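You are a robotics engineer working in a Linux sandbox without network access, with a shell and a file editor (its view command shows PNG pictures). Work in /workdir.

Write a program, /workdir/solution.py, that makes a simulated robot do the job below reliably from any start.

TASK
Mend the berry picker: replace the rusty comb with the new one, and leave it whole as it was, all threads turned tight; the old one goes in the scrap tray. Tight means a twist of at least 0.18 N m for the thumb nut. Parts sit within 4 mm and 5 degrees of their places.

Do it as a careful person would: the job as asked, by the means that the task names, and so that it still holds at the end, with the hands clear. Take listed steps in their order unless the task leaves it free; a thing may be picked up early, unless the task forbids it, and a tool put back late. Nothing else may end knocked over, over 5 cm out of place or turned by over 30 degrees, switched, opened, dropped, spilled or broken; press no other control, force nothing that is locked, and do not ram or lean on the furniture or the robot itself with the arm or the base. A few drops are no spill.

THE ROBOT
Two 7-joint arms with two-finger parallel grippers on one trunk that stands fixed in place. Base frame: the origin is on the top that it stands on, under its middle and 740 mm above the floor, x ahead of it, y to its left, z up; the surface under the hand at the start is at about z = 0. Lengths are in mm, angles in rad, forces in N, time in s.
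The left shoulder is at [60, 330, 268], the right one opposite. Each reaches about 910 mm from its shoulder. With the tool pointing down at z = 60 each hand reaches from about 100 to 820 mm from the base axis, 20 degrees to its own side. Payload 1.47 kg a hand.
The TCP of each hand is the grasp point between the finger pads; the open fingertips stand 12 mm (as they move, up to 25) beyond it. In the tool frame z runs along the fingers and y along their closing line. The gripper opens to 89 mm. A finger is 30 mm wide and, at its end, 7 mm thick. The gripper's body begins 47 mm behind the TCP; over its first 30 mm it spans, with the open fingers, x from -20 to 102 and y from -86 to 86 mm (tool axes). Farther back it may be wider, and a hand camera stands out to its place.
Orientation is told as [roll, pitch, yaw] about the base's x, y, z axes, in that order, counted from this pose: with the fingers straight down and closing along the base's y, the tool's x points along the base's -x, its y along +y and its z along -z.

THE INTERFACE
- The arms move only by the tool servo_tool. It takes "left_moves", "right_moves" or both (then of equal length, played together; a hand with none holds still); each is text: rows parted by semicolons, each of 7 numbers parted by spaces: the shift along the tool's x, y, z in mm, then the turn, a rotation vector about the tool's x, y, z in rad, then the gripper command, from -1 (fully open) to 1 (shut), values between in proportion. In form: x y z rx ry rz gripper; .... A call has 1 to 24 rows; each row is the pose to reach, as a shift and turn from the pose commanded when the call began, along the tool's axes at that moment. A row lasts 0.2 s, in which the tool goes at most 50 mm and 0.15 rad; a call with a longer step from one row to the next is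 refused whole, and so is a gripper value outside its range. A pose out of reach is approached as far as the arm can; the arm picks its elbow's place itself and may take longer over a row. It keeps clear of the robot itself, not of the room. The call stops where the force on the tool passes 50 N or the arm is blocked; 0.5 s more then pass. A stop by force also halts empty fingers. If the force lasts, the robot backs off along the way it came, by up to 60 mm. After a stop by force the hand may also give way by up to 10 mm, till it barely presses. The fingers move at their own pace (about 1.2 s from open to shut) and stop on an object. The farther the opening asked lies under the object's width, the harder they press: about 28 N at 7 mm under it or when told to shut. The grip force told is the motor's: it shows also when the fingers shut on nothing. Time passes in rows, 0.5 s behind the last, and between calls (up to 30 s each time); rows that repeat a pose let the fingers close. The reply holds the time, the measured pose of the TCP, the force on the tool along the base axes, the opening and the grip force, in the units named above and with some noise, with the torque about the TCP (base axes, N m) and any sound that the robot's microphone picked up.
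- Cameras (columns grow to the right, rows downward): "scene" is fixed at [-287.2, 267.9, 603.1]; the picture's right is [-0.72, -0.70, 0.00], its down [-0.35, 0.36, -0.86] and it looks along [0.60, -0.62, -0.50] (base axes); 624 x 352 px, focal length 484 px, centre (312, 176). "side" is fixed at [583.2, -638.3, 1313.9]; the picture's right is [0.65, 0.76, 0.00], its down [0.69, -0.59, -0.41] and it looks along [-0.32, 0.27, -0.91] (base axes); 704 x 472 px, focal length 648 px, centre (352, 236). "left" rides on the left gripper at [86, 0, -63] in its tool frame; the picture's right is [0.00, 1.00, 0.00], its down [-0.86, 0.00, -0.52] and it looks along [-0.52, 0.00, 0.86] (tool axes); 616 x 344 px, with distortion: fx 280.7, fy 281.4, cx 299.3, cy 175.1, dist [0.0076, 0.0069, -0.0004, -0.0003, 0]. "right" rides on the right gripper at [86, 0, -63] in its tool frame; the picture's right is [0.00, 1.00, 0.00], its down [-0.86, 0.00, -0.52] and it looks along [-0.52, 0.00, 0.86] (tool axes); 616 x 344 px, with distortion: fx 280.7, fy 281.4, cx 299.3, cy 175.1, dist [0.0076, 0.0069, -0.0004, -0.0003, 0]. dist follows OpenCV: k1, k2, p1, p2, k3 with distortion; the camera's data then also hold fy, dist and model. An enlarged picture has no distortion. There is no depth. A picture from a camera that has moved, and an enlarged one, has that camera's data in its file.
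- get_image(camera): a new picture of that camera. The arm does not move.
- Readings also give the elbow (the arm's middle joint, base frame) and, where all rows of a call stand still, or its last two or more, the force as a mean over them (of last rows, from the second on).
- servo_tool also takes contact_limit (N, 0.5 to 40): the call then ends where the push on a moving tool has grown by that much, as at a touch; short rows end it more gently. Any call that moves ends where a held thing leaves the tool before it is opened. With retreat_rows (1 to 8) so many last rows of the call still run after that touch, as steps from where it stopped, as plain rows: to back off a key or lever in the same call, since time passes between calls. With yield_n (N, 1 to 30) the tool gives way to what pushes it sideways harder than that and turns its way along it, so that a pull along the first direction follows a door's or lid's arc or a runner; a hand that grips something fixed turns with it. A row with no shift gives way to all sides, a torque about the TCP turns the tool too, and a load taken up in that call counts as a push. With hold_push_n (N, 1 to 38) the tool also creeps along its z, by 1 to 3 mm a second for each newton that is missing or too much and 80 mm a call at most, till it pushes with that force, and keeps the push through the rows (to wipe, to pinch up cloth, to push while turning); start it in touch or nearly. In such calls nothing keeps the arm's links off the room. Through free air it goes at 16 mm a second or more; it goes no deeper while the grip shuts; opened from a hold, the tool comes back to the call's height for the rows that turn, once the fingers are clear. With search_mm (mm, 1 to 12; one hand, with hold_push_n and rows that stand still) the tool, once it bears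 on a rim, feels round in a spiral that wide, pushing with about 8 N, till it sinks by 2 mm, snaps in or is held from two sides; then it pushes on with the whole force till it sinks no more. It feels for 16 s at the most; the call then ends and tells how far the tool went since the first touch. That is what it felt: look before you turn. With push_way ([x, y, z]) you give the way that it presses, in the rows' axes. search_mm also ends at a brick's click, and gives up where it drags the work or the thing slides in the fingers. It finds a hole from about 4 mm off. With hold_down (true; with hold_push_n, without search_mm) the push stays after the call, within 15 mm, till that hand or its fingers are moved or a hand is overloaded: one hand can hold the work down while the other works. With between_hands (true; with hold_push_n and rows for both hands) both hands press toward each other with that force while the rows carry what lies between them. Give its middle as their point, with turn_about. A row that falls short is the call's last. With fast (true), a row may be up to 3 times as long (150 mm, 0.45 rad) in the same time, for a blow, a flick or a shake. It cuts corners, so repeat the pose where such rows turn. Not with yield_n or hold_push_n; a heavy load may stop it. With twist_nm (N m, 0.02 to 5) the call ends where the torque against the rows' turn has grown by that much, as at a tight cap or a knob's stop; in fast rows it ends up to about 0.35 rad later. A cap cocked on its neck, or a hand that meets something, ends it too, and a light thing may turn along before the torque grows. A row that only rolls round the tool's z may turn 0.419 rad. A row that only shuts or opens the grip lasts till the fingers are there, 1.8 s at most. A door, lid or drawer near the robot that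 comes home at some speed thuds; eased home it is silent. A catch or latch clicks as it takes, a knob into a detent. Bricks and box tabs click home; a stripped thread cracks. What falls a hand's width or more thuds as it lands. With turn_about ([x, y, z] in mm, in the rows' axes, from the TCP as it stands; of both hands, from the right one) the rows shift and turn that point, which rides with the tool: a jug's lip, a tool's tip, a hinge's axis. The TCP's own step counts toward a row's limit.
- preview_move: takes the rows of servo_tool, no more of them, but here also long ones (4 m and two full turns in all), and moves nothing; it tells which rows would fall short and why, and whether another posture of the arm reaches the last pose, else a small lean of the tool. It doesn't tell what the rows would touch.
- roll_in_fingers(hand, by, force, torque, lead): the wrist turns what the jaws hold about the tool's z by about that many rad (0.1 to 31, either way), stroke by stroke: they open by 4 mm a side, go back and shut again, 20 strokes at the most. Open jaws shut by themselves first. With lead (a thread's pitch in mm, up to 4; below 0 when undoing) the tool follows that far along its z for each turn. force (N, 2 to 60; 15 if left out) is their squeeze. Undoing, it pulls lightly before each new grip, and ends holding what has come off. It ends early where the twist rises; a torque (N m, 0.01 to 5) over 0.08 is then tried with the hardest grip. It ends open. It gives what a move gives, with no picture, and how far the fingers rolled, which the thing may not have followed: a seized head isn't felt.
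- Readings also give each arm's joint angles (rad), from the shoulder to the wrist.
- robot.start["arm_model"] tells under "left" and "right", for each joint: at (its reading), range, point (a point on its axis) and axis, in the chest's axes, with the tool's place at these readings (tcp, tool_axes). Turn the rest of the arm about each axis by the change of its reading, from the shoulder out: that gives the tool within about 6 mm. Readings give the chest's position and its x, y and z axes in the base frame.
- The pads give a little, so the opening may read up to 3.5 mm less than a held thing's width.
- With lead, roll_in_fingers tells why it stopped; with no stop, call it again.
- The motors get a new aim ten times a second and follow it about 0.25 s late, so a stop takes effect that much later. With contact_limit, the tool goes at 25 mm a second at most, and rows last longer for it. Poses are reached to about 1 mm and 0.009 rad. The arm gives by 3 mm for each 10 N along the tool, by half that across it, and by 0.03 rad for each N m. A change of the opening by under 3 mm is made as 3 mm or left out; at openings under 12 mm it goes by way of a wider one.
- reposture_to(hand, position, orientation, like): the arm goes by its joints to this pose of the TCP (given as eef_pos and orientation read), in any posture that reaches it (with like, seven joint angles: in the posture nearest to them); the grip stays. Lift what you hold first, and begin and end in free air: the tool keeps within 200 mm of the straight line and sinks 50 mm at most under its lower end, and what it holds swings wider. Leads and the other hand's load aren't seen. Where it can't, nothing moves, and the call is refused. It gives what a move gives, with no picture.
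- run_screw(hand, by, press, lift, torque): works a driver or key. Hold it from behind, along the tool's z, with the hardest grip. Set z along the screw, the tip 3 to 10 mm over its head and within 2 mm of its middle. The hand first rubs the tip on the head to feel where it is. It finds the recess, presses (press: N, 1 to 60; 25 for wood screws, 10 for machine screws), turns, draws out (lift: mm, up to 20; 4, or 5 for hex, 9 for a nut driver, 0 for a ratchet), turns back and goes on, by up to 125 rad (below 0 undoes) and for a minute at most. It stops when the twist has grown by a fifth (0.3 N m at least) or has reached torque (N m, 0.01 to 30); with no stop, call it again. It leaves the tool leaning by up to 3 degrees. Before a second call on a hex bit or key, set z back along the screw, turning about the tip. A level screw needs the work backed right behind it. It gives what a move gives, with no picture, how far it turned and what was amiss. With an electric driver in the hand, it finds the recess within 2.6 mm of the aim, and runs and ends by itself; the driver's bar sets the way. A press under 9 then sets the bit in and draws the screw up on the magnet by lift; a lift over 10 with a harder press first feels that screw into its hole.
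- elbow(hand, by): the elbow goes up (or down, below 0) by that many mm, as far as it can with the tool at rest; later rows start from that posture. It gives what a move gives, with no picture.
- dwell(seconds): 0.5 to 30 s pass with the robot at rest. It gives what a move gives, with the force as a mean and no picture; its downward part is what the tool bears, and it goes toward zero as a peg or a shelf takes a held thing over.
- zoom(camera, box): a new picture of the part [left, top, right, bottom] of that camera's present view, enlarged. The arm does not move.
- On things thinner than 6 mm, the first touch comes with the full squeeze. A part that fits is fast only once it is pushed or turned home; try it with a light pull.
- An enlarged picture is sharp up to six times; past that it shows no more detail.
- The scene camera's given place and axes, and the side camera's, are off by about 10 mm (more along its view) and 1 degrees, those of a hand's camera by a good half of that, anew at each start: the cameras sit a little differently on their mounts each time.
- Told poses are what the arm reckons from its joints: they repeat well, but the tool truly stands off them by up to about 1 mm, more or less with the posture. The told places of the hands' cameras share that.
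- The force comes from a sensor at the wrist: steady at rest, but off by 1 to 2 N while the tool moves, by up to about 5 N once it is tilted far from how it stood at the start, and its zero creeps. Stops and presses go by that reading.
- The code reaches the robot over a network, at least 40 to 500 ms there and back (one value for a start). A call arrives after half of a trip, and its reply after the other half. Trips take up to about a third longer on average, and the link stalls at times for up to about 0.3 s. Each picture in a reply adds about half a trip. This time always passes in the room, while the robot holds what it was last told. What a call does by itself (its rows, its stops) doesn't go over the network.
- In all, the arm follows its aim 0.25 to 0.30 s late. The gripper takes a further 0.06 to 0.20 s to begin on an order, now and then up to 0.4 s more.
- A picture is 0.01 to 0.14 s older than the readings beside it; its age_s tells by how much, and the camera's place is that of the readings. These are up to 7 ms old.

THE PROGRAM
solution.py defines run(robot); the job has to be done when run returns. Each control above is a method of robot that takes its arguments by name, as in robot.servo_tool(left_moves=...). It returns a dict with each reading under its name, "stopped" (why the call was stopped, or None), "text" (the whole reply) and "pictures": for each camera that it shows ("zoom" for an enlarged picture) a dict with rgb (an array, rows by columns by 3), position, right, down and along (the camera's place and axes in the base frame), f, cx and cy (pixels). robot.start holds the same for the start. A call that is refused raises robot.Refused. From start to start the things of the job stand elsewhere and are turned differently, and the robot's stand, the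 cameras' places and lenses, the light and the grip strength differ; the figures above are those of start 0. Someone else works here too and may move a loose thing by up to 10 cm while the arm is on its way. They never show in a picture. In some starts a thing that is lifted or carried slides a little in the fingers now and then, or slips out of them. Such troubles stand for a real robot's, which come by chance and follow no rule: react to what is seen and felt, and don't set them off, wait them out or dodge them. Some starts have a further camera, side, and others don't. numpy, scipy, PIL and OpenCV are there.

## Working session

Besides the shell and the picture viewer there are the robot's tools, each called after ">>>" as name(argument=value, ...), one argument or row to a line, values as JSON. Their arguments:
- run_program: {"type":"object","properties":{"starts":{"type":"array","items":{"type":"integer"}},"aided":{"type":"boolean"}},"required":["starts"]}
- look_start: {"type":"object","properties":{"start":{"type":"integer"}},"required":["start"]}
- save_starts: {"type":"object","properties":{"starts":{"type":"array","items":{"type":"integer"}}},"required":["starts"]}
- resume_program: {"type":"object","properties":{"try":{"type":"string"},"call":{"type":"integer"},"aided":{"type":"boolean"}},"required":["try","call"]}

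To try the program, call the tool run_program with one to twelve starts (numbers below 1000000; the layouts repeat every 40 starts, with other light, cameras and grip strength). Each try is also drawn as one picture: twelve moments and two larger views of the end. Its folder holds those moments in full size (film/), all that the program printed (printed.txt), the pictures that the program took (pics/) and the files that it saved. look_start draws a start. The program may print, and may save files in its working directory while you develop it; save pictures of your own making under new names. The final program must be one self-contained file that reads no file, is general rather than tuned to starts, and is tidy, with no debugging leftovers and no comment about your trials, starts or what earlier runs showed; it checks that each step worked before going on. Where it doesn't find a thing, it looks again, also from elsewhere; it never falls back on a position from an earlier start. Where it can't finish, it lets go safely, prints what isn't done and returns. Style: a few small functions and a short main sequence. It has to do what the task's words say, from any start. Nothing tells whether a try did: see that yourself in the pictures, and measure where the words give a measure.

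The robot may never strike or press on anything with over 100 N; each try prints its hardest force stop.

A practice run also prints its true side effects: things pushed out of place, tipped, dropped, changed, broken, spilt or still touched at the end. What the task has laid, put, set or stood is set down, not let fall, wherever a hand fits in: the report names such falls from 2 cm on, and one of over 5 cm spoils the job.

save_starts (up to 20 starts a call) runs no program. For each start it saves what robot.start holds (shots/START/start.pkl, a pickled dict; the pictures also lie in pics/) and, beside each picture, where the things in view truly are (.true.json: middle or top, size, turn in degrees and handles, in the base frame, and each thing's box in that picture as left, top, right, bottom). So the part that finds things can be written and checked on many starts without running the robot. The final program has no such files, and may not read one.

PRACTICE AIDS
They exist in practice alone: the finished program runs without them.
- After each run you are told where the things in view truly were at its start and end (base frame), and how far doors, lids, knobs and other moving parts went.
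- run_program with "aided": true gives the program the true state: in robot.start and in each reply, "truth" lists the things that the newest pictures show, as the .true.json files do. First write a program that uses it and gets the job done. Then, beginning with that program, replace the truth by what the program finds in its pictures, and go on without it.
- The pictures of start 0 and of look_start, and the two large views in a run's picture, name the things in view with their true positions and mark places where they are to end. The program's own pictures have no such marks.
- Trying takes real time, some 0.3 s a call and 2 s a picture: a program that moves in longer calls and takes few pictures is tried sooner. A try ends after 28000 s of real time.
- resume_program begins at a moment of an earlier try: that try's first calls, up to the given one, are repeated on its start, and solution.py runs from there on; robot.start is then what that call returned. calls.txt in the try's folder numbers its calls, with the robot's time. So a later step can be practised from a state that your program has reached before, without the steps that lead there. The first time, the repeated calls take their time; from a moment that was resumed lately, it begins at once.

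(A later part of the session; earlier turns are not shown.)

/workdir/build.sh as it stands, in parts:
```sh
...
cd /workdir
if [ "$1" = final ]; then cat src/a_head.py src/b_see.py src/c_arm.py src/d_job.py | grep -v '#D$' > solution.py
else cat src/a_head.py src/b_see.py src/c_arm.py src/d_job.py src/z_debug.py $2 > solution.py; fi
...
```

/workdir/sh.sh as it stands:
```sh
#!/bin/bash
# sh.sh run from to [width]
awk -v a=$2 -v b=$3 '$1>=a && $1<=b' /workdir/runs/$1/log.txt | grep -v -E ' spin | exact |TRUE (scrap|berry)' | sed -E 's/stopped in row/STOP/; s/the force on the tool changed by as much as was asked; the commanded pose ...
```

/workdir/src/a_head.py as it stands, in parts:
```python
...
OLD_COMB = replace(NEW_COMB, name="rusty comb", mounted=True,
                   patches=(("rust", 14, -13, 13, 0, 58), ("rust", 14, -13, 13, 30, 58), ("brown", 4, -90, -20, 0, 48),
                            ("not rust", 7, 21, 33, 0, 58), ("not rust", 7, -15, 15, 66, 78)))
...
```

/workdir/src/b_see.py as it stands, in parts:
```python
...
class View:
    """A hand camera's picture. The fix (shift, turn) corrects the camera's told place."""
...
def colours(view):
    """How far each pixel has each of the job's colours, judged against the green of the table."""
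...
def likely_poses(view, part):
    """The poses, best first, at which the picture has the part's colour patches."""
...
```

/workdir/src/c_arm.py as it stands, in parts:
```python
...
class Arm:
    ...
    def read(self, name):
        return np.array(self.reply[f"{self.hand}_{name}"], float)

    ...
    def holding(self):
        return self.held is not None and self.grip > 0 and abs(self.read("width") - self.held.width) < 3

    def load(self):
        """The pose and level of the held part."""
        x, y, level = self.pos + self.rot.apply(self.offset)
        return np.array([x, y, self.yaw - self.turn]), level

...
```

```bash
cd /workdir && ./sh.sh 032_start61 384 480 200 | grep -v -E 'TRUE (picker h|picker l|thumb|new)' | head -60
```

```text
 384 944.3 lookout rusty comb [(0.87 [327.0 240.0 2.62] 50.0) (0.84 [327.0 243.0 2.62] 25.0) (0.82 [327.0 240.0 2.75] 75.0) (0.77 [327.0 255.0 2.49] 0.0)]
 385 944.3 way rusty comb 1.57 0
 389 972.7 TRUE rusty comb (363.0 225.0 67.0) 67.0 27
 389 972.7 stop right [327.9 239.6 121.0] [0.003 0.0 -2.099] F[0.8 0.0 1.0] w0.0 g22.3 STOP 10 (right hand): 
 390 974.1 TRUE rusty comb (362.0 226.0 66.0) 69.0 28
 390 974.1 feel 34 False [327.7 239.5 121.0] [0.003 0.0 -2.099] F[0.2 -0.3 1.0] w0.0 g23.1 
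 390 974.1 touch rusty comb 82.0
 391 975.3 TRUE rusty comb (362.0 227.0 66.0) 70.0 28
 392 977.6 TRUE rusty comb (362.0 227.0 66.0) 70.0 29
 400 991.2 TRUE rusty comb (362.0 228.0 66.0) 71.0 29
 400 991.2 feel 99.0 True [326.5 239.8 99.2] [-0.009 0.0 -2.091] F[0.4 -0.6 0.4] w47.2 g0.1 
 401 993.2 TRUE rusty comb (363.0 220.0 66.0) 63.0 30
 401 993.2 TRUE picker sole (264.0 251.0 49.0) 90.0 0
 401 993.2 grasp rusty comb [328.5 238.8 101.0] [-0.007 0.0 -2.089] F[1.5 -3.4 3.7] w35.1 g28.0 
 401 993.2 TROUBLE the jaws did not shut squarely on the rusty comb [328.5 238.8 101.0] [-0.007 0.0 -2.089] F[1.5 -3.4 3.7] w35.1 g28.0 
 402 995.1 TRUE rusty comb (362.0 219.0 64.0) 62.0 32
 403 997.1 TRUE rusty comb (362.0 218.0 62.0) 62.0 34
 404 998.3 TRUE rusty comb (361.0 217.0 61.0) 62.0 36
 405 1001.0 TRUE rusty comb (359.0 215.0 57.0) 63.0 40
 406 1002.5 TRUE rusty comb (358.0 214.0 56.0) 63.0 43
 407 1002.5 on studs rusty comb [(0.86 [20.01 -15.69 5.76]) (0.7 [29.01 -21.69 9.03])]
 411 1014.2 lookout tray [(0.95 [360.0 -180.0 0.0])]
 412 1014.2 way rusty comb 1.57 0
 414 1028.2 feel 190.0 True [326.5 241.4 191.6] [-0.001 0.005 -2.092] F[-0.1 -0.3 0.2] w52.1 g0.0 
 417 1029.7 holes rusty comb 0.45 [[0.48 0.47] [0.21 0.19]] None None
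 422 1037.9 lookout rusty comb [(0.86 [327.0 237.0 2.62] 0.0) (0.85 [327.0 237.0 2.62] 25.0) (0.79 [327.0 237.0 2.62] 50.0) (0.7 [327.0 234.0 2.62] 75.0)]
 423 1037.9 way rusty comb 1.57 0
 425 1057.0 feel 190.0 True [327.5 237.8 190.0] [0.005 0.0 -2.094] F[0.8 -0.4 0.3] w52.1 g0.1 
 428 1058.4 holes rusty comb 0.45 [[0.49 0.27] [0.21 0.19]] None None
 430 1061.0 way rusty comb 1.57 0
 433 1065.6 feel 190.0 True [327.2 236.4 189.7] [-0.005 -0.002 -2.098] F[0.5 -0.4 0.6] w52.1 g0.0 
 436 1067.0 holes rusty comb 0.45 [[0.52 0.24] [0.18 0.18]] None None
 441 1075.6 lookout rusty comb [(0.91 [318.0 252.0 2.49] 0.0) (0.75 [324.0 249.0 5.63] 0.0)]
 442 1075.6 way rusty comb 1.57 0
 444 1084.1 feel 190.0 True [318.6 251.6 190.0] [0.003 -0.002 -2.229] F[0.8 -0.3 0.6] w52.1 g0.1 
 447 1085.6 holes rusty comb 0.45 [[0.27 0.27] [0.17 0.17]] None None
 452 1094.5 lookout rusty comb [(0.81 [315.0 279.0 2.23] 0.0) (0.74 [321.0 276.0 5.37] 0.0) (0.63 [321.0 228.0 3.8] 0.0)]
 453 1094.5 way rusty comb 1.57 0
 455 1103.5 feel 190.0 True [314.7 279.0 188.9] [0.004 -0.002 -2.485] F[0.7 -0.4 0.9] w52.1 g0.0 
 458 1104.9 holes rusty comb 0.45 [[0.22 0.21] [0.15 0.14]] None None
 463 1114.5 lookout rusty comb [(0.76 [318.0 273.0 3.93] 0.0) (0.57 [372.0 231.0 0.92] 0.0) (0.57 [327.0 279.0 0.65] 0.0) (0.56 [315.0 306.0 1.57] 0.0)]
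 467 1122.6 lookout rusty comb []
 471 1130.5 lookout rusty comb []
 475 1138.7 lookout rusty comb []
 479 1149.5 lookout rusty comb [(0.88 [330.0 252.0 2.62] 0.0) (0.72 [336.0 252.0 5.76] 0.0)]
 480 1149.5 way rusty comb 1.57 0
```

```bash
cd /workdir && ./sh.sh 032_start61 520 700 200 | grep -v -E 'TRUE (picker h|picker l|thumb|new)|lookout|way|feel 190' | head -60; ls -la --time-style=full-iso runs/032_start61/solution.py runs/032_start61/state06.pkl runs/032_start61/log.txt runs/031_start61/{solution.py,state06.pkl,log.txt}; ls -la --time-style=full-iso src_030/ | head -4
```

```text
 520 1257.5 feel 34 False [327.1 236.7 123.5] [-0.006 -0.003 -2.098] F[0.5 -0.7 0.6] w0.0 g22.1 
 520 1257.5 touch rusty comb 84.5
 530 1274.2 feel 101.5 True [326.9 236.4 101.1] [0.0 0.004 -2.098] F[0.8 -0.4 0.3] w46.7 g0.1 
 531 1276.1 TRUE rusty comb (358.0 215.0 56.0) 66.0 44
 531 1276.1 grasp rusty comb [327.7 236.5 101.6] [0.002 0.004 -2.096] F[2.9 -0.7 1.0] w35.6 g27.8 
 531 1276.1 TROUBLE the jaws did not shut squarely on the rusty comb [327.7 236.5 101.6] [0.002 0.004 -2.096] F[2.9 -0.7 1.0] w35.6 g27.8 
 532 1277.7 TRUE rusty comb (357.0 217.0 55.0) 75.0 52
 532 1277.7 TRUE picker sole (265.0 250.0 49.0) 89.0 0
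 537 1284.9 on studs rusty comb [(0.86 [11.01 -21.69 6.02]) (0.68 [20.01 -27.69 3.14])]
 547 1311.9 holes rusty comb 0.45 [[0.25 0.21] [0.22 0.18]] None None
 558 1339.5 holes rusty comb 0.45 [[0.34 0.34] [0.18 0.18]] None None
 566 1348.2 holes rusty comb 0.45 [[0.37 0.3] [0.41 0.37]] None None
 581 1375.8 holes rusty comb 0.45 [[0.12 0.11] [0.27 0.27]] None None
 612 1437.9 holes rusty comb 0.45 [[0.15 0.14] [0.32 0.26]] None None
 642 1525.9 stop right [321.3 232.0 122.6] [-0.005 0.002 -1.836] F[0.7 -0.7 0.4] w0.0 g21.9 STOP 9 (right hand): 
 643 1527.4 feel 34 False [321.2 232.0 122.8] [-0.005 0.002 -1.836] F[0.4 -1.0 0.5] w0.0 g22.0 
 643 1527.4 touch rusty comb 83.8
 653 1544.0 feel 100.8 True [320.9 230.4 99.9] [-0.006 0.0 -1.836] F[0.5 -1.0 0.4] w47.2 g0.0 
 654 1546.0 TRUE rusty comb (358.0 216.0 55.0) 74.0 52
 654 1546.0 grasp rusty comb [320.6 230.8 100.4] [-0.007 0.002 -1.836] F[-1.2 0.0 0.8] w34.8 g28.2 
 655 1548.0 TRUE rusty comb (358.0 216.0 71.0) 74.0 52
 655 1548.0 feel 116.0 True [320.9 230.3 115.9] [-0.005 0.0 -1.836] F[0.1 -1.4 -1.1] w34.8 g27.9 
 656 1549.2 TRUE rusty comb (358.0 216.0 92.0) 74.0 52
 660 1552.1 holes rusty comb 0.42 [[0.28 0.24] [0.31 0.23]] None None
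 660 1552.1 ASKEW rusty comb
 661 1554.9 TRUE rusty comb (358.0 217.0 137.0) 74.0 52
 663 1559.8 TRUE rusty comb (364.0 -178.0 140.0) 91.0 43
 667 1562.7 holes rusty comb 0.42 [[0.29 0.29] [0.29 0.2]] None None
 667 1562.7 ASKEW rusty comb
 668 1569.8 TRUE rusty comb (366.0 -176.0 50.0) 90.0 40
 668 1569.8 TRUE picker sole (265.0 250.0 49.0) 90.0 0
 669 1574.1 TRUE rusty comb (367.0 -168.0 11.0) 90.0 0
 669 1574.1 stop right [324.9 -180.2 34.6] [0.007 0.007 -1.573] F[0.3 -0.9 1.6] w32.1 g28.2 STOP 15 (right hand): 
 670 1575.6 TRUE rusty comb (366.0 -168.0 11.0) 90.0 1
 670 1575.6 feel 31.0 False [324.6 -180.0 35.3] [0.002 -0.001 -1.574] F[1.3 -1.0 0.7] w32.1 g27.0 
 671 1577.2 TRUE rusty comb (366.0 -168.0 11.0) 90.0 0
 676 1586.0 Traceback (most recent call last):
 676 1586.0 == end
-rw-r--r-- 1 agent agent   21624 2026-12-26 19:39:35.565599432 +0000 runs/031_start61/log.txt
-rw-r--r-- 1 agent agent   54720 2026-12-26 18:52:26.097818241 +0000 runs/031_start61/solution.py
-rw-r--r-- 1 agent agent 2157374 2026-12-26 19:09:20.563504763 +0000 runs/031_start61/state06.pkl
-rw-r--r-- 1 agent agent   16270 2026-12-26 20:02:24.103704534 +0000 runs/032_start61/log.txt
-rw-r--r-- 1 agent agent   54907 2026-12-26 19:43:53.280498834 +0000 runs/032_start61/solution.py
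-rw-r--r-- 1 agent agent 2157374 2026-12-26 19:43:57.887657876 +0000 runs/032_start61/state06.pkl
total 72
drwxr-xr-x  2 agent agent  4096 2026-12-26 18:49:11.598376674 +0000 .
drwxr-xr-x 11 agent agent  4096 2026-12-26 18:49:11.587519265 +0000 ..
-rw-r--r--  1 agent agent  6104 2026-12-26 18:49:11.591519266 +0000 a_head.py
```

```bash
cd /workdir && python3 - <<'E'
def sub(f,a,b):
    s=open(f).read(); assert s.count(a)==1,(f,a,s.count(a)); open(f,'w').write(s.replace(a,b))
A,B,C,D=('src/a_head.py','src/b_see.py','src/c_arm.py','src/d_job.py')
sub(C,'abs(self.read("width") - self.held.width) < 3','-3 < self.read("width") - self.held.width < 7')
E
echo "_CAP = 1100" > /tmp/x5.py; cat /tmp/x2.py >> /tmp/x5.py; ./build.sh dev /tmp/x5.py; cat /tmp/x2.py; python3 - <<'E'
import time,pickle,numpy as np
src=''.join(open(f'/workdir/src/{n}.py').read() for n in ('a_head','b_see'))
def log(*a): pass
exec(src)
d=pickle.load(open('/workdir/runs/032_start61/z0274.pkl','rb')); v=View(d['pic'],np.zeros(6))
t=time.time(); colours(v); print(time.time()-t); t=time.time(); likely_poses(v,OLD_COMB); print(time.time()-t)
E
```

```text
1176 solution.py
def _after():
    arm = _S['arms'][0]
    dbg_breakaway(arm)
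0.04807925224304199
2.729259967803955
```

>>> run_program(
  starts=[100,102,103,105,108,109,110,111,112,116,117,118],
  aided=true,
)

```text
start 100: the program ran to its end; ended at 1703 s after 797 calls; force stops 0; side effects: none; picture: runs/033_start100/film.png
truly, at the start (base frame, mm): new comb middle [182.0, 90.0, 7.0], turned -160.0 degrees; picker hood middle [265.0, 250.0, 51.0], turned -90.0 degrees; picker handle middle [267.0, 250.0, 106.0], turned -90.0 degrees; thumb nut middle [220.0, 296.0, 92.0], turned -90.0 degrees; thumb nut middle [220.0, 204.0, 92.0], turned -90.0 degrees; rusty comb middle [178.0, 250.0, 19.0], turned -90.0 degrees; scrap tray top [275.0, -145.0, 4.0], turned -117.0 degrees; picker leaflet middle [588.0, 101.0, 133.0], turned -94.0 degrees; picker sole middle [265.0, 250.0, 49.0], turned -90.0 degrees; scrap tray middle [275.0, -145.0, 11.0], turned -117.0 degrees; berry punnet middle [620.0, 550.0, 35.0], turned -90.0 degrees
truly, at the end (base frame, mm): new comb middle [178.0, 248.0, 19.0], turned -89.0 degrees; picker hood middle [264.0, 250.0, 51.0], turned -89.0 degrees; picker handle middle [266.0, 250.0, 106.0], turned -89.0 degrees; thumb nut middle [219.0, 295.0, 92.0], turned 134.0 degrees; thumb nut middle [221.0, 203.0, 92.0], turned -88.0 degrees; rusty comb middle [281.0, -149.0, 11.0], turned 67.0 degrees; scrap tray top [275.0, -145.0, 4.0], turned -117.0 degrees; picker sole middle [265.0, 250.0, 49.0], turned -89.0 degrees; picker leaflet middle [588.0, 101.0, 133.0], turned -94.0 degrees
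The picker is mended.

start 102: the program ran to its end; ended at 1442 s after 755 calls; force stops 0; side effects: none; picture: runs/033_start102/film.png
truly, at the start (base frame, mm): new comb middle [135.0, 76.0, 7.0], turned 95.0 degrees; picker hood middle [265.0, 250.0, 51.0], turned -90.0 degrees; picker handle middle [267.0, 250.0, 106.0], turned -90.0 degrees; thumb nut middle [220.0, 296.0, 92.0], turned -90.0 degrees; thumb nut middle [220.0, 204.0, 92.0], turned -90.0 degrees; rusty comb middle [178.0, 250.0, 19.0], turned -90.0 degrees; scrap tray top [197.0, -170.0, 4.0], turned -86.0 degrees; picker leaflet middle [536.0, 78.0, 133.0], turned -109.0 degrees; berry punnet middle [620.0, 550.0, 35.0], turned -90.0 degrees; picker sole middle [265.0, 250.0, 49.0], turned -90.0 degrees; scrap tray middle [197.0, -170.0, 11.0], turned -86.0 degrees
truly, at the end (base frame, mm): new comb middle [178.0, 249.0, 19.0], turned -89.0 degrees; picker hood middle [263.0, 250.0, 51.0], turned -90.0 degrees; picker handle middle [266.0, 250.0, 106.0], turned -90.0 degrees; thumb nut middle [219.0, 297.0, 92.0], turned -170.0 degrees; thumb nut middle [219.0, 205.0, 92.0], turned -33.0 degrees; rusty comb middle [198.0, -172.0, 11.0], turned 8.0 degrees; scrap tray top [197.0, -170.0, 4.0], turned -86.0 degrees; picker sole middle [264.0, 251.0, 49.0], turned -90.0 degrees; picker leaflet middle [536.0, 78.0, 133.0], turned -109.0 degrees
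The picker is mended.

start 103: the program ran to its end; ended at 1505 s after 735 calls; force stops 0; side effects: none; picture: runs/033_start103/film.png
truly, at the start (base frame, mm): new comb middle [174.0, 69.0, 7.0], turned -49.0 degrees; picker hood middle [265.0, 250.0, 51.0], turned -90.0 degrees; picker handle middle [267.0, 250.0, 106.0], turned -90.0 degrees; thumb nut middle [220.0, 296.0, 92.0], turned -90.0 degrees; thumb nut middle [220.0, 204.0, 92.0], turned -90.0 degrees; rusty comb middle [178.0, 250.0, 19.0], turned -90.0 degrees; scrap tray top [272.0, -157.0, 4.0], turned -84.0 degrees; picker leaflet middle [551.0, 58.0, 133.0], turned -89.0 degrees; picker sole middle [265.0, 250.0, 49.0], turned -90.0 degrees; scrap tray middle [272.0, -157.0, 11.0], turned -84.0 degrees; berry punnet middle [620.0, 550.0, 35.0], turned -90.0 degrees
truly, at the end (base frame, mm): new comb middle [177.0, 249.0, 19.0], turned -89.0 degrees; picker hood middle [265.0, 251.0, 51.0], turned -89.0 degrees; picker handle middle [267.0, 250.0, 106.0], turned -89.0 degrees; thumb nut middle [219.0, 296.0, 92.0], turned -81.0 degrees; thumb nut middle [220.0, 204.0, 92.0], turned -125.0 degrees; rusty comb middle [280.0, -155.0, 11.0], turned 98.0 degrees; scrap tray top [272.0, -157.0, 4.0], turned -84.0 degrees; picker sole middle [264.0, 251.0, 49.0], turned -90.0 degrees; picker leaflet middle [551.0, 58.0, 133.0], turned -89.0 degrees
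The picker is mended.

start 105: the program ran to its end; ended at 1304 s after 681 calls; force stops 0; side effects: none; picture: runs/033_start105/film.png
truly, at the start (base frame, mm): new comb middle [232.0, -297.0, 7.0], turned 153.0 degrees; picker hood middle [215.0, -100.0, 51.0], turned -90.0 degrees; picker handle middle [217.0, -100.0, 106.0], turned -90.0 degrees; thumb nut middle [170.0, -54.0, 92.0], turned -90.0 degrees; thumb nut middle [170.0, -146.0, 92.0], turned -90.0 degrees; rusty comb middle [128.0, -100.0, 19.0], turned -90.0 degrees; scrap tray top [223.0, -502.0, 4.0], turned -65.0 degrees; picker leaflet middle [483.0, -205.0, 133.0], turned -93.0 degrees; scrap tray middle [223.0, -502.0, 11.0], turned -65.0 degrees; picker sole middle [215.0, -100.0, 49.0], turned -90.0 degrees; berry punnet middle [570.0, -700.0, 35.0], turned -90.0 degrees; berry punnet middle [570.0, 200.0, 35.0], turned -90.0 degrees
truly, at the end (base frame, mm): new comb middle [130.0, -101.0, 19.0], turned -89.0 degrees; picker hood middle [215.0, -100.0, 51.0], turned -89.0 degrees; picker handle middle [218.0, -99.0, 106.0], turned -89.0 degrees; thumb nut middle [170.0, -54.0, 92.0], turned -160.0 degrees; thumb nut middle [171.0, -146.0, 92.0], turned -170.0 degrees; rusty comb middle [222.0, -504.0, 11.0], turned -68.0 degrees; scrap tray top [223.0, -502.0, 4.0], turned -65.0 degrees; picker sole middle [215.0, -100.0, 49.0], turned -89.0 degrees; picker leaflet middle [483.0, -205.0, 133.0], turned -93.0 degrees
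The picker is mended.

start 108: the program ran to its end; ended at 1296 s after 665 calls; force stops 0; side effects: none; picture: runs/033_start108/film.png
truly, at the start (base frame, mm): new comb middle [307.0, -339.0, 7.0], turned -41.0 degrees; picker hood middle [215.0, -100.0, 51.0], turned -90.0 degrees; picker handle middle [217.0, -100.0, 106.0], turned -90.0 degrees; thumb nut middle [170.0, -54.0, 92.0], turned -90.0 degrees; thumb nut middle [170.0, -146.0, 92.0], turned -90.0 degrees; rusty comb middle [128.0, -100.0, 19.0], turned -90.0 degrees; scrap tray top [215.0, -538.0, 4.0], turned -99.0 degrees; scrap tray middle [215.0, -538.0, 11.0], turned -99.0 degrees; picker leaflet middle [534.0, -325.0, 133.0], turned -84.0 degrees; berry punnet middle [570.0, 200.0, 35.0], turned -90.0 degrees; picker sole middle [215.0, -100.0, 49.0], turned -90.0 degrees
truly, at the end (base frame, mm): new comb middle [128.0, -102.0, 19.0], turned -88.0 degrees; picker hood middle [215.0, -101.0, 51.0], turned -89.0 degrees; picker handle middle [218.0, -101.0, 106.0], turned -89.0 degrees; thumb nut middle [169.0, -55.0, 92.0], turned -170.0 degrees; thumb nut middle [171.0, -147.0, 92.0], turned -171.0 degrees; rusty comb middle [214.0, -535.0, 11.0], turned -97.0 degrees; scrap tray top [215.0, -538.0, 4.0], turned -99.0 degrees; picker sole middle [215.0, -100.0, 49.0], turned -89.0 degrees
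The picker is mended.

start 109: the program ran to its end; ended at 1415 s after 720 calls; force stops 0; side effects: none; picture: runs/033_start109/film.png
truly, at the start (base frame, mm): new comb middle [208.0, 28.0, 7.0], turned -35.0 degrees; picker hood middle [265.0, 250.0, 51.0], turned -90.0 degrees; picker handle middle [267.0, 250.0, 106.0], turned -90.0 degrees; thumb nut middle [220.0, 296.0, 92.0], turned -90.0 degrees; thumb nut middle [220.0, 204.0, 92.0], turned -90.0 degrees; rusty comb middle [178.0, 250.0, 19.0], turned -90.0 degrees; scrap tray top [275.0, -179.0, 4.0], turned -101.0 degrees; picker leaflet middle [559.0, 135.0, 133.0], turned -79.0 degrees; picker sole middle [265.0, 250.0, 49.0], turned -90.0 degrees; scrap tray middle [275.0, -179.0, 11.0], turned -101.0 degrees
truly, at the end (base frame, mm): new comb middle [178.0, 247.0, 19.0], turned -89.0 degrees; picker hood middle [265.0, 249.0, 51.0], turned -89.0 degrees; picker handle middle [268.0, 250.0, 106.0], turned -89.0 degrees; thumb nut middle [219.0, 295.0, 92.0], turned -81.0 degrees; thumb nut middle [221.0, 203.0, 92.0], turned 139.0 degrees; rusty comb middle [284.0, -181.0, 11.0], turned 76.0 degrees; scrap tray top [275.0, -179.0, 4.0], turned -101.0 degrees; picker sole middle [265.0, 250.0, 49.0], turned -89.0 degrees; picker leaflet middle [559.0, 135.0, 133.0], turned -79.0 degrees
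The picker is mended.

start 110: the program ran to its end; ended at 1107 s after 472 calls; force stops 0; side effects: none; picture: runs/033_start110/film.png
truly, at the start (base frame, mm): new comb middle [351.0, -266.0, 7.0], turned -5.0 degrees; picker hood middle [215.0, -100.0, 51.0], turned -90.0 degrees; picker handle middle [217.0, -100.0, 106.0], turned -90.0 degrees; thumb nut middle [170.0, -54.0, 92.0], turned -90.0 degrees; thumb nut middle [170.0, -146.0, 92.0], turned -90.0 degrees; rusty comb middle [128.0, -100.0, 19.0], turned -90.0 degrees; scrap tray top [269.0, -493.0, 4.0], turned -56.0 degrees; scrap tray middle [269.0, -493.0, 11.0], turned -56.0 degrees; picker leaflet middle [550.0, -257.0, 133.0], turned -90.0 degrees; picker sole middle [215.0, -100.0, 49.0], turned -90.0 degrees; berry punnet middle [570.0, -700.0, 35.0], turned -90.0 degrees; berry punnet middle [570.0, 200.0, 35.0], turned -90.0 degrees
truly, at the end (base frame, mm): new comb middle [351.0, -266.0, 7.0], turned -5.0 degrees; picker hood middle [193.0, 93.0, 39.0], turned -75.0 degrees; picker handle middle [378.0, 39.0, 32.0], turned -57.0 degrees; thumb nut middle [373.0, 162.0, 9.0], turned 54.0 degrees; thumb nut middle [314.0, 144.0, 9.0], turned 52.0 degrees; rusty comb middle [238.0, -470.0, 22.0], turned -59.0 degrees; scrap tray top [269.0, -493.0, 4.0], turned -56.0 degrees; berry punnet middle [570.0, 200.0, 35.0], turned -90.0 degrees; picker sole middle [214.0, -99.0, 49.0], turned -90.0 degrees
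Stopped: the scrap tray is not to be found. Not done: scrap (rusty comb), fit (new comb), fit (hood), fit (handle), fit (thumb nut), fit (thumb nut)
^^^^^^^^^^^^^^^^^^
  File "solution.py", line 347, in go
    raise Trouble(f"the {self.hand} hand did not get to {np.round(pos)}")
<run_path>.Trouble: the left hand did not get to [ 169. -146.  232.]

start 111: the program ran to its end; ended at 1345 s after 654 calls; force stops 0; side effects: none; picture: runs/033_start111/film.png
truly, at the start (base frame, mm): new comb middle [240.0, -304.0, 7.0], turned -153.0 degrees; picker hood middle [215.0, -100.0, 51.0], turned -90.0 degrees; picker handle middle [217.0, -100.0, 106.0], turned -90.0 degrees; thumb nut middle [170.0, -54.0, 92.0], turned -90.0 degrees; thumb nut middle [170.0, -146.0, 92.0], turned -90.0 degrees; rusty comb middle [128.0, -100.0, 19.0], turned -90.0 degrees; scrap tray top [272.0, -532.0, 4.0], turned -114.0 degrees; picker leaflet middle [525.0, -195.0, 133.0], turned -96.0 degrees; picker sole middle [215.0, -100.0, 49.0], turned -90.0 degrees; scrap tray middle [272.0, -532.0, 11.0], turned -114.0 degrees; berry punnet middle [570.0, 200.0, 35.0], turned -90.0 degrees; berry punnet middle [570.0, -700.0, 35.0], turned -90.0 degrees
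truly, at the end (base frame, mm): new comb middle [128.0, -101.0, 19.0], turned -89.0 degrees; picker hood middle [214.0, -99.0, 51.0], turned -90.0 degrees; picker handle middle [217.0, -100.0, 106.0], turned -89.0 degrees; thumb nut middle [169.0, -54.0, 92.0], turned 163.0 degrees; thumb nut middle [170.0, -146.0, 92.0], turned -169.0 degrees; rusty comb middle [265.0, -529.0, 11.0], turned -113.0 degrees; scrap tray top [272.0, -532.0, 4.0], turned -114.0 degrees; picker sole middle [215.0, -100.0, 49.0], turned -89.0 degrees; picker leaflet middle [525.0, -195.0, 133.0], turned -96.0 degrees
The picker is mended.

start 112: the program ran to its end; ended at 1502 s after 646 calls; force stops 0; side effects: none; picture: runs/033_start112/film.png
truly, at the start (base frame, mm): new comb middle [242.0, -327.0, 7.0], turned -55.0 degrees; picker hood middle [215.0, -100.0, 51.0], turned -90.0 degrees; picker handle middle [217.0, -100.0, 106.0], turned -90.0 degrees; thumb nut middle [170.0, -54.0, 92.0], turned -90.0 degrees; thumb nut middle [170.0, -146.0, 92.0], turned -90.0 degrees; rusty comb middle [128.0, -100.0, 19.0], turned -90.0 degrees; scrap tray top [236.0, -530.0, 4.0], turned -103.0 degrees; picker leaflet middle [506.0, -199.0, 133.0], turned -85.0 degrees; picker sole middle [215.0, -100.0, 49.0], turned -90.0 degrees; scrap tray middle [236.0, -530.0, 11.0], turned -103.0 degrees
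truly, at the end (base frame, mm): new comb middle [128.0, -101.0, 19.0], turned -89.0 degrees; picker hood middle [214.0, -100.0, 51.0], turned -89.0 degrees; picker handle middle [215.0, -98.0, 106.0], turned -89.0 degrees; thumb nut middle [169.0, -54.0, 92.0], turned -125.0 degrees; thumb nut middle [170.0, -146.0, 92.0], turned -134.0 degrees; rusty comb middle [237.0, -528.0, 11.0], turned -105.0 degrees; scrap tray top [236.0, -530.0, 4.0], turned -103.0 degrees; picker sole middle [215.0, -100.0, 49.0], turned -89.0 degrees; picker leaflet middle [506.0, -199.0, 133.0], turned -85.0 degrees
The picker is mended.

start 116: the program ran to its end; ended at 1279 s after 647 calls; force stops 0; side effects: none; picture: runs/033_start116/film.png
truly, at the start (base frame, mm): new comb middle [257.0, -291.0, 7.0], turned -45.0 degrees; picker hood middle [215.0, -100.0, 51.0], turned -90.0 degrees; picker handle middle [217.0, -100.0, 106.0], turned -90.0 degrees; thumb nut middle [170.0, -54.0, 92.0], turned -90.0 degrees; thumb nut middle [170.0, -146.0, 92.0], turned -90.0 degrees; rusty comb middle [128.0, -100.0, 19.0], turned -90.0 degrees; scrap tray top [221.0, -535.0, 4.0], turned -83.0 degrees; picker leaflet middle [476.0, -300.0, 133.0], turned -91.0 degrees; scrap tray middle [221.0, -535.0, 11.0], turned -83.0 degrees; berry punnet middle [570.0, 200.0, 35.0], turned -90.0 degrees; picker sole middle [215.0, -100.0, 49.0], turned -90.0 degrees
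truly, at the end (base frame, mm): new comb middle [129.0, -103.0, 19.0], turned -89.0 degrees; picker hood middle [216.0, -101.0, 51.0], turned -89.0 degrees; picker handle middle [218.0, -100.0, 106.0], turned -89.0 degrees; thumb nut middle [169.0, -55.0, 92.0], turned -133.0 degrees; thumb nut middle [171.0, -147.0, 92.0], turned -118.0 degrees; rusty comb middle [220.0, -532.0, 11.0], turned -82.0 degrees; scrap tray top [221.0, -535.0, 4.0], turned -83.0 degrees; picker sole middle [215.0, -100.0, 49.0], turned -89.0 degrees; picker leaflet middle [476.0, -300.0, 133.0], turned -91.0 degrees
The picker is mended.

start 117: the program ran to its end; ended at 1254 s after 645 calls; force stops 0; side effects: none; picture: runs/033_start117/film.png
truly, at the start (base frame, mm): new comb middle [245.0, -262.0, 7.0], turned -18.0 degrees; picker hood middle [215.0, -100.0, 51.0], turned -90.0 degrees; picker handle middle [217.0, -100.0, 106.0], turned -90.0 degrees; thumb nut middle [170.0, -54.0, 92.0], turned -90.0 degrees; thumb nut middle [170.0, -146.0, 92.0], turned -90.0 degrees; rusty comb middle [128.0, -100.0, 19.0], turned -90.0 degrees; scrap tray top [254.0, -515.0, 4.0], turned -89.0 degrees; picker leaflet middle [475.0, -257.0, 133.0], turned -85.0 degrees; picker sole middle [215.0, -100.0, 49.0], turned -90.0 degrees; scrap tray middle [254.0, -515.0, 11.0], turned -89.0 degrees; berry punnet middle [570.0, -700.0, 35.0], turned -90.0 degrees; berry punnet middle [570.0, 200.0, 35.0], turned -90.0 degrees
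truly, at the end (base frame, mm): new comb middle [129.0, -102.0, 19.0], turned -89.0 degrees; picker hood middle [215.0, -100.0, 51.0], turned -89.0 degrees; picker handle middle [217.0, -100.0, 106.0], turned -89.0 degrees; thumb nut middle [169.0, -55.0, 92.0], turned -126.0 degrees; thumb nut middle [171.0, -147.0, 92.0], turned -88.0 degrees; rusty comb middle [254.0, -516.0, 11.0], turned -90.0 degrees; scrap tray top [254.0, -515.0, 4.0], turned -89.0 degrees; picker sole middle [215.0, -100.0, 49.0], turned -89.0 degrees; picker leaflet middle [475.0, -257.0, 133.0], turned -85.0 degrees
The picker is mended.

start 118: the program ran to its end; ended at 1321 s after 696 calls; force stops 0; side effects: none; picture: runs/033_start118/film.png
truly, at the start (base frame, mm): new comb middle [223.0, -266.0, 7.0], turned 178.0 degrees; picker hood middle [215.0, -100.0, 51.0], turned -90.0 degrees; picker handle middle [217.0, -100.0, 106.0], turned -90.0 degrees; thumb nut middle [170.0, -54.0, 92.0], turned -90.0 degrees; thumb nut middle [170.0, -146.0, 92.0], turned -90.0 degrees; rusty comb middle [128.0, -100.0, 19.0], turned -90.0 degrees; scrap tray top [260.0, -490.0, 4.0], turned -63.0 degrees; berry punnet middle [570.0, 200.0, 35.0], turned -90.0 degrees; picker leaflet middle [494.0, -326.0, 133.0], turned -88.0 degrees; scrap tray middle [260.0, -490.0, 11.0], turned -63.0 degrees; picker sole middle [215.0, -100.0, 49.0], turned -90.0 degrees; berry punnet middle [570.0, -700.0, 35.0], turned -90.0 degrees
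truly, at the end (base frame, mm): new comb middle [129.0, -101.0, 19.0], turned -89.0 degrees; picker hood middle [216.0, -101.0, 51.0], turned -89.0 degrees; picker handle middle [217.0, -100.0, 106.0], turned -89.0 degrees; thumb nut middle [169.0, -55.0, 92.0], turned -121.0 degrees; thumb nut middle [171.0, -147.0, 92.0], turned -175.0 degrees; rusty comb middle [256.0, -492.0, 11.0], turned -60.0 degrees; scrap tray top [260.0, -490.0, 4.0], turned -63.0 degrees; picker sole middle [215.0, -100.0, 49.0], turned -89.0 degrees; picker leaflet middle [494.0, -326.0, 133.0], turned -88.0 degrees
The picker is mended.
```

```bash
cd /workdir; for r in runs/033_*; do echo "$r: $(grep -E 'TROUBLE|ASKEW' $r/log.txt | sed -E 's/ +/ /g; s/ \[.*//' | tr '\n' ';')"; grep BREAK $r/log.txt | sed -E 's/.*BREAK//' | python3 -c "
import sys,ast
print('   break',[round(max(abs(v) for v in ast.literal_eval(l.strip())),2) for l in sys.stdin])"; done; awk '/== 5/{f=1} f' runs/033_start110/log.txt | grep -v -E 'holes studs| exact |TRUE (picker|thumb|new|berry)' | sed -E 's/ +/ /g; s/, / /g; s/ T\[[^]]*\]//' | cut -c1-180 | head -50
```

```text
runs/033_start100:  373 814.8 TROUBLE the jaws did not shut squarely on the hood;
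   break [0.31, 0.29]
runs/033_start102:  209 470.7 TROUBLE the right hand did not get to a height of 192;
   break [0.23, 0.38]
runs/033_start103: 
   break [0.33, 0.34]
runs/033_start105:  90 222.2 TROUBLE the thumb nut has slipped out;
   break [0.3, 0.37]
runs/033_start108: 
   break [0.29, 0.39]
runs/033_start109: 
   break [0.34, 0.42]
runs/033_start110:  251 537.3 TROUBLE the right hand did not get to; 305 676.0 TROUBLE the scrap tray is not to be found; 359 813.5 TROUBLE the scrap tray is not to be found; 413 952.2 TROUBLE the scrap tray is not to be found; 467 1090.2 TROUBLE the scrap tray is not to be found;
   break []
runs/033_start111: 
   break [0.32, 0.36]
runs/033_start112: 
   break [0.37, 0.36]
runs/033_start116: 
   break [0.24, 0.41]
runs/033_start117: 
   break [0.26, 0.42]
runs/033_start118: 
   break [0.25, 0.3]
 197 452.3 == 5 scrap
 226 485.3 fix 6 [-2.72 -2.47 -4.57] [ -7.7 -10.9 -3.3] worst [0.12 0.14 0.23] [ 169.23 -145.58 97. 168.59 -53.52 97. ]
 226 485.3 fix 6 [-2.81 -2.47 -4.65] [ -7.8 -10.4 -3.9] worst [0.13 0.13 0.15] [ 169.25 -145.58 97. 168.55 -53.53 97.01]
 231 501.3 lookout tray [(0.98 [270.0 -492.0 0.52])]
 232 501.3 way rusty comb 1.57 0
 241 522.9 feel 43.0 True [169.4 -99.4 43.1] [0.0 0.002 1.576] F[0.0 -0.1 -0.7] w46.7 g0.0 
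 242 524.5 TRUE rusty comb (128.0 -100.0 17.0) -90.0 4
 242 524.5 grasp rusty comb [169.3 -99.5 43.1] [0.0 0.002 1.576] F[-0.3 -0.1 -0.3] w32.5 g28.2 
 243 529.5 TRUE rusty comb (128.0 -100.0 104.0) -90.0 4
 243 529.5 feel 130.0 True [169.3 -100.0 130.1] [-0.002 0.002 1.576] F[-0.1 0.1 -2.4] w32.5 g27.7 
 244 530.2 TRUE rusty comb (128.0 -100.0 125.0) -90.0 4
 248 532.3 holes rusty comb 0.72 [[0.7 0.22] [0.74 0.28]] [[-0.62 0.0] [-1.0 1.38]] 93.38
 248 532.3 in hand rusty comb [[0.67 0.57 -1.25] [0.7 0.94 -1.25]] [169.3 -99.8 151.2] [-0.002 0.002 1.576] F[0.0 -0.3 -2.4] w32.5 g28.2 
 250 536.3 TRUE rusty comb (238.0 -470.0 22.0) -59.0 10
 250 536.3 SOUND ['heard: thud']
 250 536.3 stop right [299.5 -466.7 148.9] [0.0 -0.002 2.077] F[0.0 0.0 -0.7] w0.0 g22.9 heard: thud | stopped in row 16 (right hand): the held thing left the tool; the commanded p
 251 537.3 TROUBLE the right hand did not get to [ 301. -473. 150.] [299.7 -466.8 149.1] [-0.002 -0.002 2.077] F[0.0 -0.4 -0.2] w0.0 g22.4 
 257 545.6 on studs rusty comb [(0.57 [46.98 -329.32 2.09])]
 261 556.2 lookout tray [(0.78 [258.0 -489.0 0.52])]
 265 566.5 lookout tray [(0.77 [258.0 -486.0 0.52])]
 269 577.9 lookout tray [(0.75 [264.0 -486.0 2.09])]
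 273 589.0 lookout tray [(0.72 [273.0 -492.0 2.09])]
 277 600.3 lookout tray [(0.6 [66.0 -291.0 0.65])]
 281 610.8 lookout tray [(0.68 [420.0 471.0 2.88])]
 285 624.5 lookout tray [(0.76 [261.0 -489.0 0.52])]
 289 634.6 lookout tray [(0.74 [261.0 -489.0 0.52])]
 293 645.5 lookout tray [(0.74 [264.0 -495.0 0.65])]
 297 655.5 lookout tray [(0.7 [273.0 -495.0 0.65])]
 301 665.7 lookout tray [(0.62 [87.0 399.0 2.23])]
 305 676.0 lookout tray [(0.67 [306.0 474.0 3.4])]
 305 676.0 TROUBLE the scrap tray is not to be found [258.3 149.4 379.6] [0.004 0.3 3.141] F[-0.1 -0.1 -0.4] w88.7 g0.1 
 311 688.2 on studs rusty comb []
 315 697.9 lookout tray [(0.76 [258.0 -489.0 0.52])]
 319 707.9 lookout tray [(0.76 [255.0 -486.0 0.52])]
 323 718.9 lookout tray [(0.75 [264.0 -489.0 2.09])]
 327 729.4 lookout tray [(0.71 [273.0 -489.0 2.09])]
 331 739.9 lookout tray [(0.6 [66.0 -294.0 0.65])]
 335 750.5 lookout tray [(0.68 [75.0 390.0 0.92])]
 339 763.0 lookout tray [(0.75 [258.0 -489.0 0.52])]
 343 773.0 lookout tray [(0.75 [261.0 -489.0 3.67])]
 347 783.5 lookout tray [(0.71 [264.0 -495.0 0.65])]
 351 793.8 lookout tray [(0.72 [267.0 -498.0 0.65])]
 355 803.9 lookout tray [(0.62 [87.0 399.0 2.23])]
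 359 813.5 lookout tray [(0.67 [69.0 393.0 1.05])]
 359 813.5 TROUBLE the scrap tray is not to be found [257.2 150.1 379.3] [0.002 0.297 3.14] F[0.0 0.2 -0.9] w88.7 g0.1 
 365 826.0 on studs rusty comb [(0.59 [46.98 -332.32 2.09])]
 369 836.2 lookout tray [(0.77 [258.0 -489.0 0.52])]
 373 846.5 lookout tray [(0.76 [255.0 -486.0 0.52])]
 377 858.2 lookout tray [(0.75 [264.0 -489.0 2.09])]
 381 869.6 lookout tray [(0.71 [273.0 -492.0 2.09])]
```

```bash
cd /workdir && ./sh.sh 033_start100 352 410 190 | grep -v -E 'TRUE (picker (s|l|ha)|thumb|new|rusty)' | head -40; echo; ./sh.sh 033_start102 205 260 190 | grep -v -E 'TRUE (picker (s|l|ho)|thumb|new|rusty)' | head -40
```

```text
 352 782.5 holes studs 0.57 [[0.59 0.42] [0.56 0.41]] [[0.0 -0.5] [0.0 -0.38]] 91.88
 353 782.5 way hood 0.0 0
 355 790.5 feel 199.0 True [357.4 63.6 199.5] [0.001 -0.002 -0.379] F[-0.2 -0.4 -0.5] w34.3 g0.0 
 358 791.8 holes hood 0.74 [[0.74 0.19] [0.74 0.17]] [[0.0 1.12] [-0.25 1.0]] 91.79
 360 797.0 feel 139.0 True [357.3 65.5 139.6] [0.004 0.005 -0.372] F[-0.1 -0.3 -0.7] w34.3 g0.0 
 363 798.4 holes hood 0.73 [[0.72 0.12] [0.73 0.11]] [[0.38 0.12] [0.25 -0.25]] 91.61
 363 798.4 rise hood 0.0 -0.5
 366 803.4 TRUE picker hood (308.0 67.0 39.0) -112.0 0
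 367 804.7 TRUE picker hood (301.0 68.0 39.0) -111.0 0
 372 812.9 feel 89.0 True [357.5 65.2 89.6] [0.0 -0.002 -0.382] F[0.4 -0.6 -0.7] w29.6 g0.0 
 373 814.8 grasp hood [357.3 65.3 89.6] [0.0 -0.002 -0.372] F[0.2 -0.3 -0.9] w0.0 g20.0 
 373 814.8 TROUBLE the jaws did not shut squarely on the hood [357.3 65.3 89.6] [0.0 -0.002 -0.372] F[0.2 -0.3 -0.9] w0.0 g20.0 
 379 825.9 on studs hood [(0.97 [33.84 -192.13 5.88]) (0.97 [-50.16 -159.13 9.03]) (0.97 [9.84 -135.13 7.46]) (0.96 [-26.16 -216.13 4.31])]
 380 825.9 way hood 0.0 0
 384 834.0 holes studs 0.57 [[0.58 0.42] [0.55 0.41]] [[0.0 0.12] [0.0 0.25]] 91.88
 385 834.0 way hood 0.0 0
 387 842.5 feel 199.0 True [357.6 64.3 199.1] [-0.002 0.004 -0.379] F[0.3 -0.5 -0.7] w33.5 g0.1 
 390 843.9 holes hood 0.45 [[0.14 0.12] [0.15 0.15]] None None
 395 853.5 lookout hood [(0.97 [345.0 51.0 2.75] 25.0) (0.97 [264.0 87.0 5.89] 25.0) (0.96 [288.0 27.0 1.18] 25.0) (0.96 [321.0 111.0 4.32] 25.0)]
 396 853.5 way hood 0.0 0
 398 868.0 feel 224.0 True [306.5 67.4 224.7] [-0.002 0.002 2.744] F[0.3 -0.4 -0.7] w33.5 g0.2 
 401 869.4 holes hood 0.45 [[0.18 0.14] [0.17 0.16]] None None
 403 871.5 preview [303. 71. 114.] 5.89 7 right hand would fall short: row 6 7 (row 6: the arm would meet the robot's body; short by 1.0 mm and 0.768 rad; another posture of the arm reaches 
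 404 871.5 way hood 0.0 -0.25
 406 878.9 feel 224.0 True [302.5 70.5 223.8] [0.0 0.003 -0.635] F[0.3 -0.4 -0.7] w47.6 g0.0 
 409 880.2 holes hood 0.45 [[0.49 0.43] [0.43 0.42]] None None

 205 465.4 TRUE picker handle (264.0 251.0 106.0) 90.0 0
 205 465.4 grasp handle [279.6 250.5 146.1] [0.0 -0.005 -3.138] F[0.1 0.4 0.4] w22.1 g28.0 
 206 467.8 TRUE picker handle (263.0 249.0 106.0) 91.0 0
 206 467.8 stop right [279.5 249.8 171.4] [0.0 -0.003 -3.138] F[0.1 0.2 0.3] w0.0 g11.9 STOP 7 (right hand): the held thing left the tool; the commanded pose is now the measured one
 207 468.8 feel 171.0 False [279.5 249.8 171.2] [0.0 -0.003 -3.138] F[0.2 0.2 0.3] w0.0 g21.4 
 208 469.6 stop right [279.5 250.2 187.7] [0.001 -0.003 -3.138] F[0.4 0.3 0.3] w0.0 g21.9 STOP 1 (right hand): the held thing left the tool; the commanded pose is now the measured one
 209 470.7 TROUBLE the right hand did not get to a height of 192 [279.7 250.3 187.8] [0.0 -0.003 -3.138] F[0.4 0.1 0.4] w0.0 g21.8 
 215 476.6 on studs handle [(0.93 [-1.01 -1.15 6.28]) (0.77 [-31.01 -22.15 4.19]) (0.76 [-31.01 25.85 8.37]) (0.76 [-73.01 1.85 7.85])]
 216 476.6 way handle 0.0 0
 219 489.7 stop right [280.2 250.1 161.8] [-0.002 0.002 -3.137] F[0.0 -0.1 0.9] w0.0 g20.7 STOP 20 (right hand): 
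 220 490.8 feel 84 False [280.3 250.1 161.8] [-0.002 0.003 -3.138] F[0.0 0.1 0.3] w0.0 g21.0 
 220 490.8 touch handle 72.8
 222 491.6 way handle 0.0 0
 226 493.5 holes studs 0.61 [[0.6 0.2] [0.62 0.22]] [[0.0 -0.38] [0.0 0.25]] 91.38
 231 501.1 feel 146.0 True [279.7 250.2 145.3] [-0.002 0.005 -3.136] F[0.3 0.6 0.6] w36.8 g0.0 
 232 502.7 TRUE picker handle (263.0 250.0 106.0) 90.0 0
 232 502.7 grasp handle [279.9 250.3 145.6] [-0.002 0.005 -3.136] F[0.3 0.7 0.9] w22.1 g27.9 
 233 504.6 TRUE picker handle (263.0 251.0 132.0) 90.0 0
 233 504.6 feel 171.0 True [280.4 250.4 171.0] [-0.003 0.005 -3.136] F[0.2 0.3 -0.5] w22.1 g28.0 
 234 505.4 TRUE picker handle (263.0 250.0 152.0) 90.0 0
 238 507.6 holes handle 0.74 [[0.75 0.24] [0.74 0.25]] [[-0.12 -0.62] [-0.5 0.5]] 90.87
 238 507.6 in hand handle [[-0.94 -0.08 1.75] [-1.31 -0.0 1.74]] [279.8 250.5 192.0] [-0.002 0.005 -3.136] F[0.3 0.5 -0.3] w22.1 g28.3 
 239 513.4 TRUE picker handle (385.0 -181.0 153.0) -149.0 0
 240 514.1 TRUE picker handle (390.0 -201.0 153.0) -144.0 0
 244 516.3 holes handle 0.74 [[0.74 0.28] [0.75 0.3]] [[0.12 0.88] [0.0 1.12]] 92.05
 244 516.3 in hand handle [[0.63 0.62 -0.0] [0.91 0.67 -0.0]] [379.7 -186.7 194.3] [-0.007 0.002 -0.936] F[0.4 0.2 -0.6] w22.1 g27.9 
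 245 521.9 TRUE picker handle (391.0 -201.0 58.0) -144.0 0
 246 523.3 TRUE picker handle (391.0 -202.0 42.0) -144.0 0
 246 523.3 feel 83.7 True [380.4 -187.2 83.3] [0.0 0.002 -0.936] F[0.5 0.6 -0.4] w22.1 g27.5 
 247 526.5 TRUE picker handle (392.0 -201.0 32.0) -144.0 0
 247 526.5 stop right [381.2 -186.9 72.7] [0.002 0.002 -0.936] F[0.2 0.0 0.9] w22.1 g28.2 STOP 13 (right hand): 
 248 527.5 feel 67.7 False [381.3 -186.8 72.7] [0.002 0.002 -0.936] F[0.2 0.1 0.5] w22.1 g27.1 
 249 528.7 TRUE picker handle (391.0 -202.0 32.0) -144.0 0
 250 530.1 == 5 remove
 251 530.1 way hood 0.0 0
 255 536.2 holes studs 0.57 [[0.57 0.2] [0.58 0.19]] [[0.0 -0.5] [0.0 0.25]] 91.25
 260 543.4 feel 101.0 True [267.8 249.9 100.4] [-0.003 0.0 -3.138] F[0.5 0.6 0.0] w27.9 g0.0 
```

```bash
cd /workdir && ./sh.sh 033_start100 410 480 190 | grep -v -E 'TRUE (picker (s|l|ha)|thumb|new|rusty)' | head -32
```

```text
 411 882.4 preview [304. 66. 114.] 1.43 9 right hand would fall short: row 7 8 9 (row 7: joint 7 at its end (1 is at the shoulder); short by 1.0 mm and 1.047 rad; another posture of the arm 
 412 882.4 way hood 0.0 -0.5
 414 887.7 feel 224.0 True [304.0 66.1 223.6] [0.003 0.003 0.677] F[0.4 -0.4 -0.6] w61.6 g0.1 
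 417 889.1 holes hood 0.45 [[0.15 0.15] [0.54 0.17]] None None
 419 891.1 way hood 0.0 0
 421 898.1 feel 224.0 True [305.0 72.1 224.1] [0.003 -0.002 -1.966] F[0.6 -0.3 -0.6] w33.5 g0.1 
 424 899.4 holes hood 0.45 [[0.46 0.44] [0.19 0.18]] None None
 429 907.2 lookout hood [(0.94 [261.0 84.0 5.89] 0.0) (0.94 [345.0 51.0 2.75] 0.0) (0.94 [318.0 108.0 4.32] 0.0) (0.94 [285.0 27.0 1.18] 0.0)]
 430 907.2 way hood 0.0 0
 432 917.2 feel 199.0 True [300.4 67.9 198.8] [-0.004 0.002 -0.391] F[0.8 -0.2 -0.6] w33.9 g0.1 
 435 918.5 holes hood 0.73 [[0.71 0.2] [0.75 0.21]] [[-0.88 0.62] [-3.0 1.12]] 91.67
 437 923.9 feel 139.0 True [298.8 69.3 139.6] [0.005 -0.003 -0.372] F[0.7 -0.5 -0.7] w33.9 g0.0 
 440 925.3 holes hood 0.73 [[0.71 0.11] [0.74 0.12]] [[0.0 -0.25] [-0.12 -0.62]] 91.61
 440 925.3 rise hood 0.0 -0.5
 447 937.1 feel 89.0 True [298.3 69.7 89.2] [0.005 -0.004 -0.372] F[0.8 -0.2 -0.7] w29.2 g0.0 
 448 939.0 TRUE picker hood (301.0 69.0 39.0) -111.0 0
 448 939.0 grasp hood [298.2 69.8 89.4] [0.005 -0.002 -0.372] F[1.0 -0.1 -0.9] w14.0 g28.0 
 449 940.9 TRUE picker hood (301.0 69.0 158.0) -111.0 0
 453 943.5 holes hood 0.66 [[0.65 0.34] [0.68 0.23]] [[0.12 0.5] [-0.62 0.0]] 91.26
 453 943.5 in hand hood [[-0.31 0.11 0.75] [0.21 0.09 0.75]] [298.2 69.9 208.6] [0.002 -0.002 -0.372] F[0.8 -0.2 -2.3] w14.0 g28.2 
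 454 949.6 TRUE picker hood (268.0 250.0 160.0) 90.0 0
 455 950.9 TRUE picker hood (266.0 250.0 159.0) 90.0 0
 458 952.2 holes hood 0.54 [[0.54 0.31] [0.54 0.28]] [[-0.38 0.75] [-0.25 0.75]] 92.0
 458 952.2 in hand hood [[-0.37 -0.75 0.0] [-0.25 -0.75 0.0]] [269.6 249.9 209.5] [0.0 0.0 -3.138] F[0.6 -0.5 -2.1] w14.0 g28.1 
 459 954.7 TRUE picker hood (267.0 249.0 86.0) 90.0 0
 460 955.8 TRUE picker hood (267.0 249.0 80.0) 90.0 0
 462 959.9 TRUE picker hood (266.0 249.0 71.0) 90.0 0
 462 959.9 feel 121.3 True [269.6 249.2 121.1] [0.002 0.002 3.136] F[0.6 -0.2 -2.4] w14.0 g27.8 
 463 961.4 TRUE picker hood (267.0 249.0 62.0) 90.0 0
 463 961.4 feel 111.8 True [270.1 248.7 111.9] [0.0 0.002 3.136] F[0.7 -0.2 -2.1] w14.0 g27.9 
 464 965.1 TRUE picker hood (267.0 249.0 51.0) 90.0 0
 464 965.1 feel 95.8 True [270.1 249.2 101.1] [0.002 -0.002 3.135] F[0.5 -0.2 5.4] w14.0 g27.7 
```

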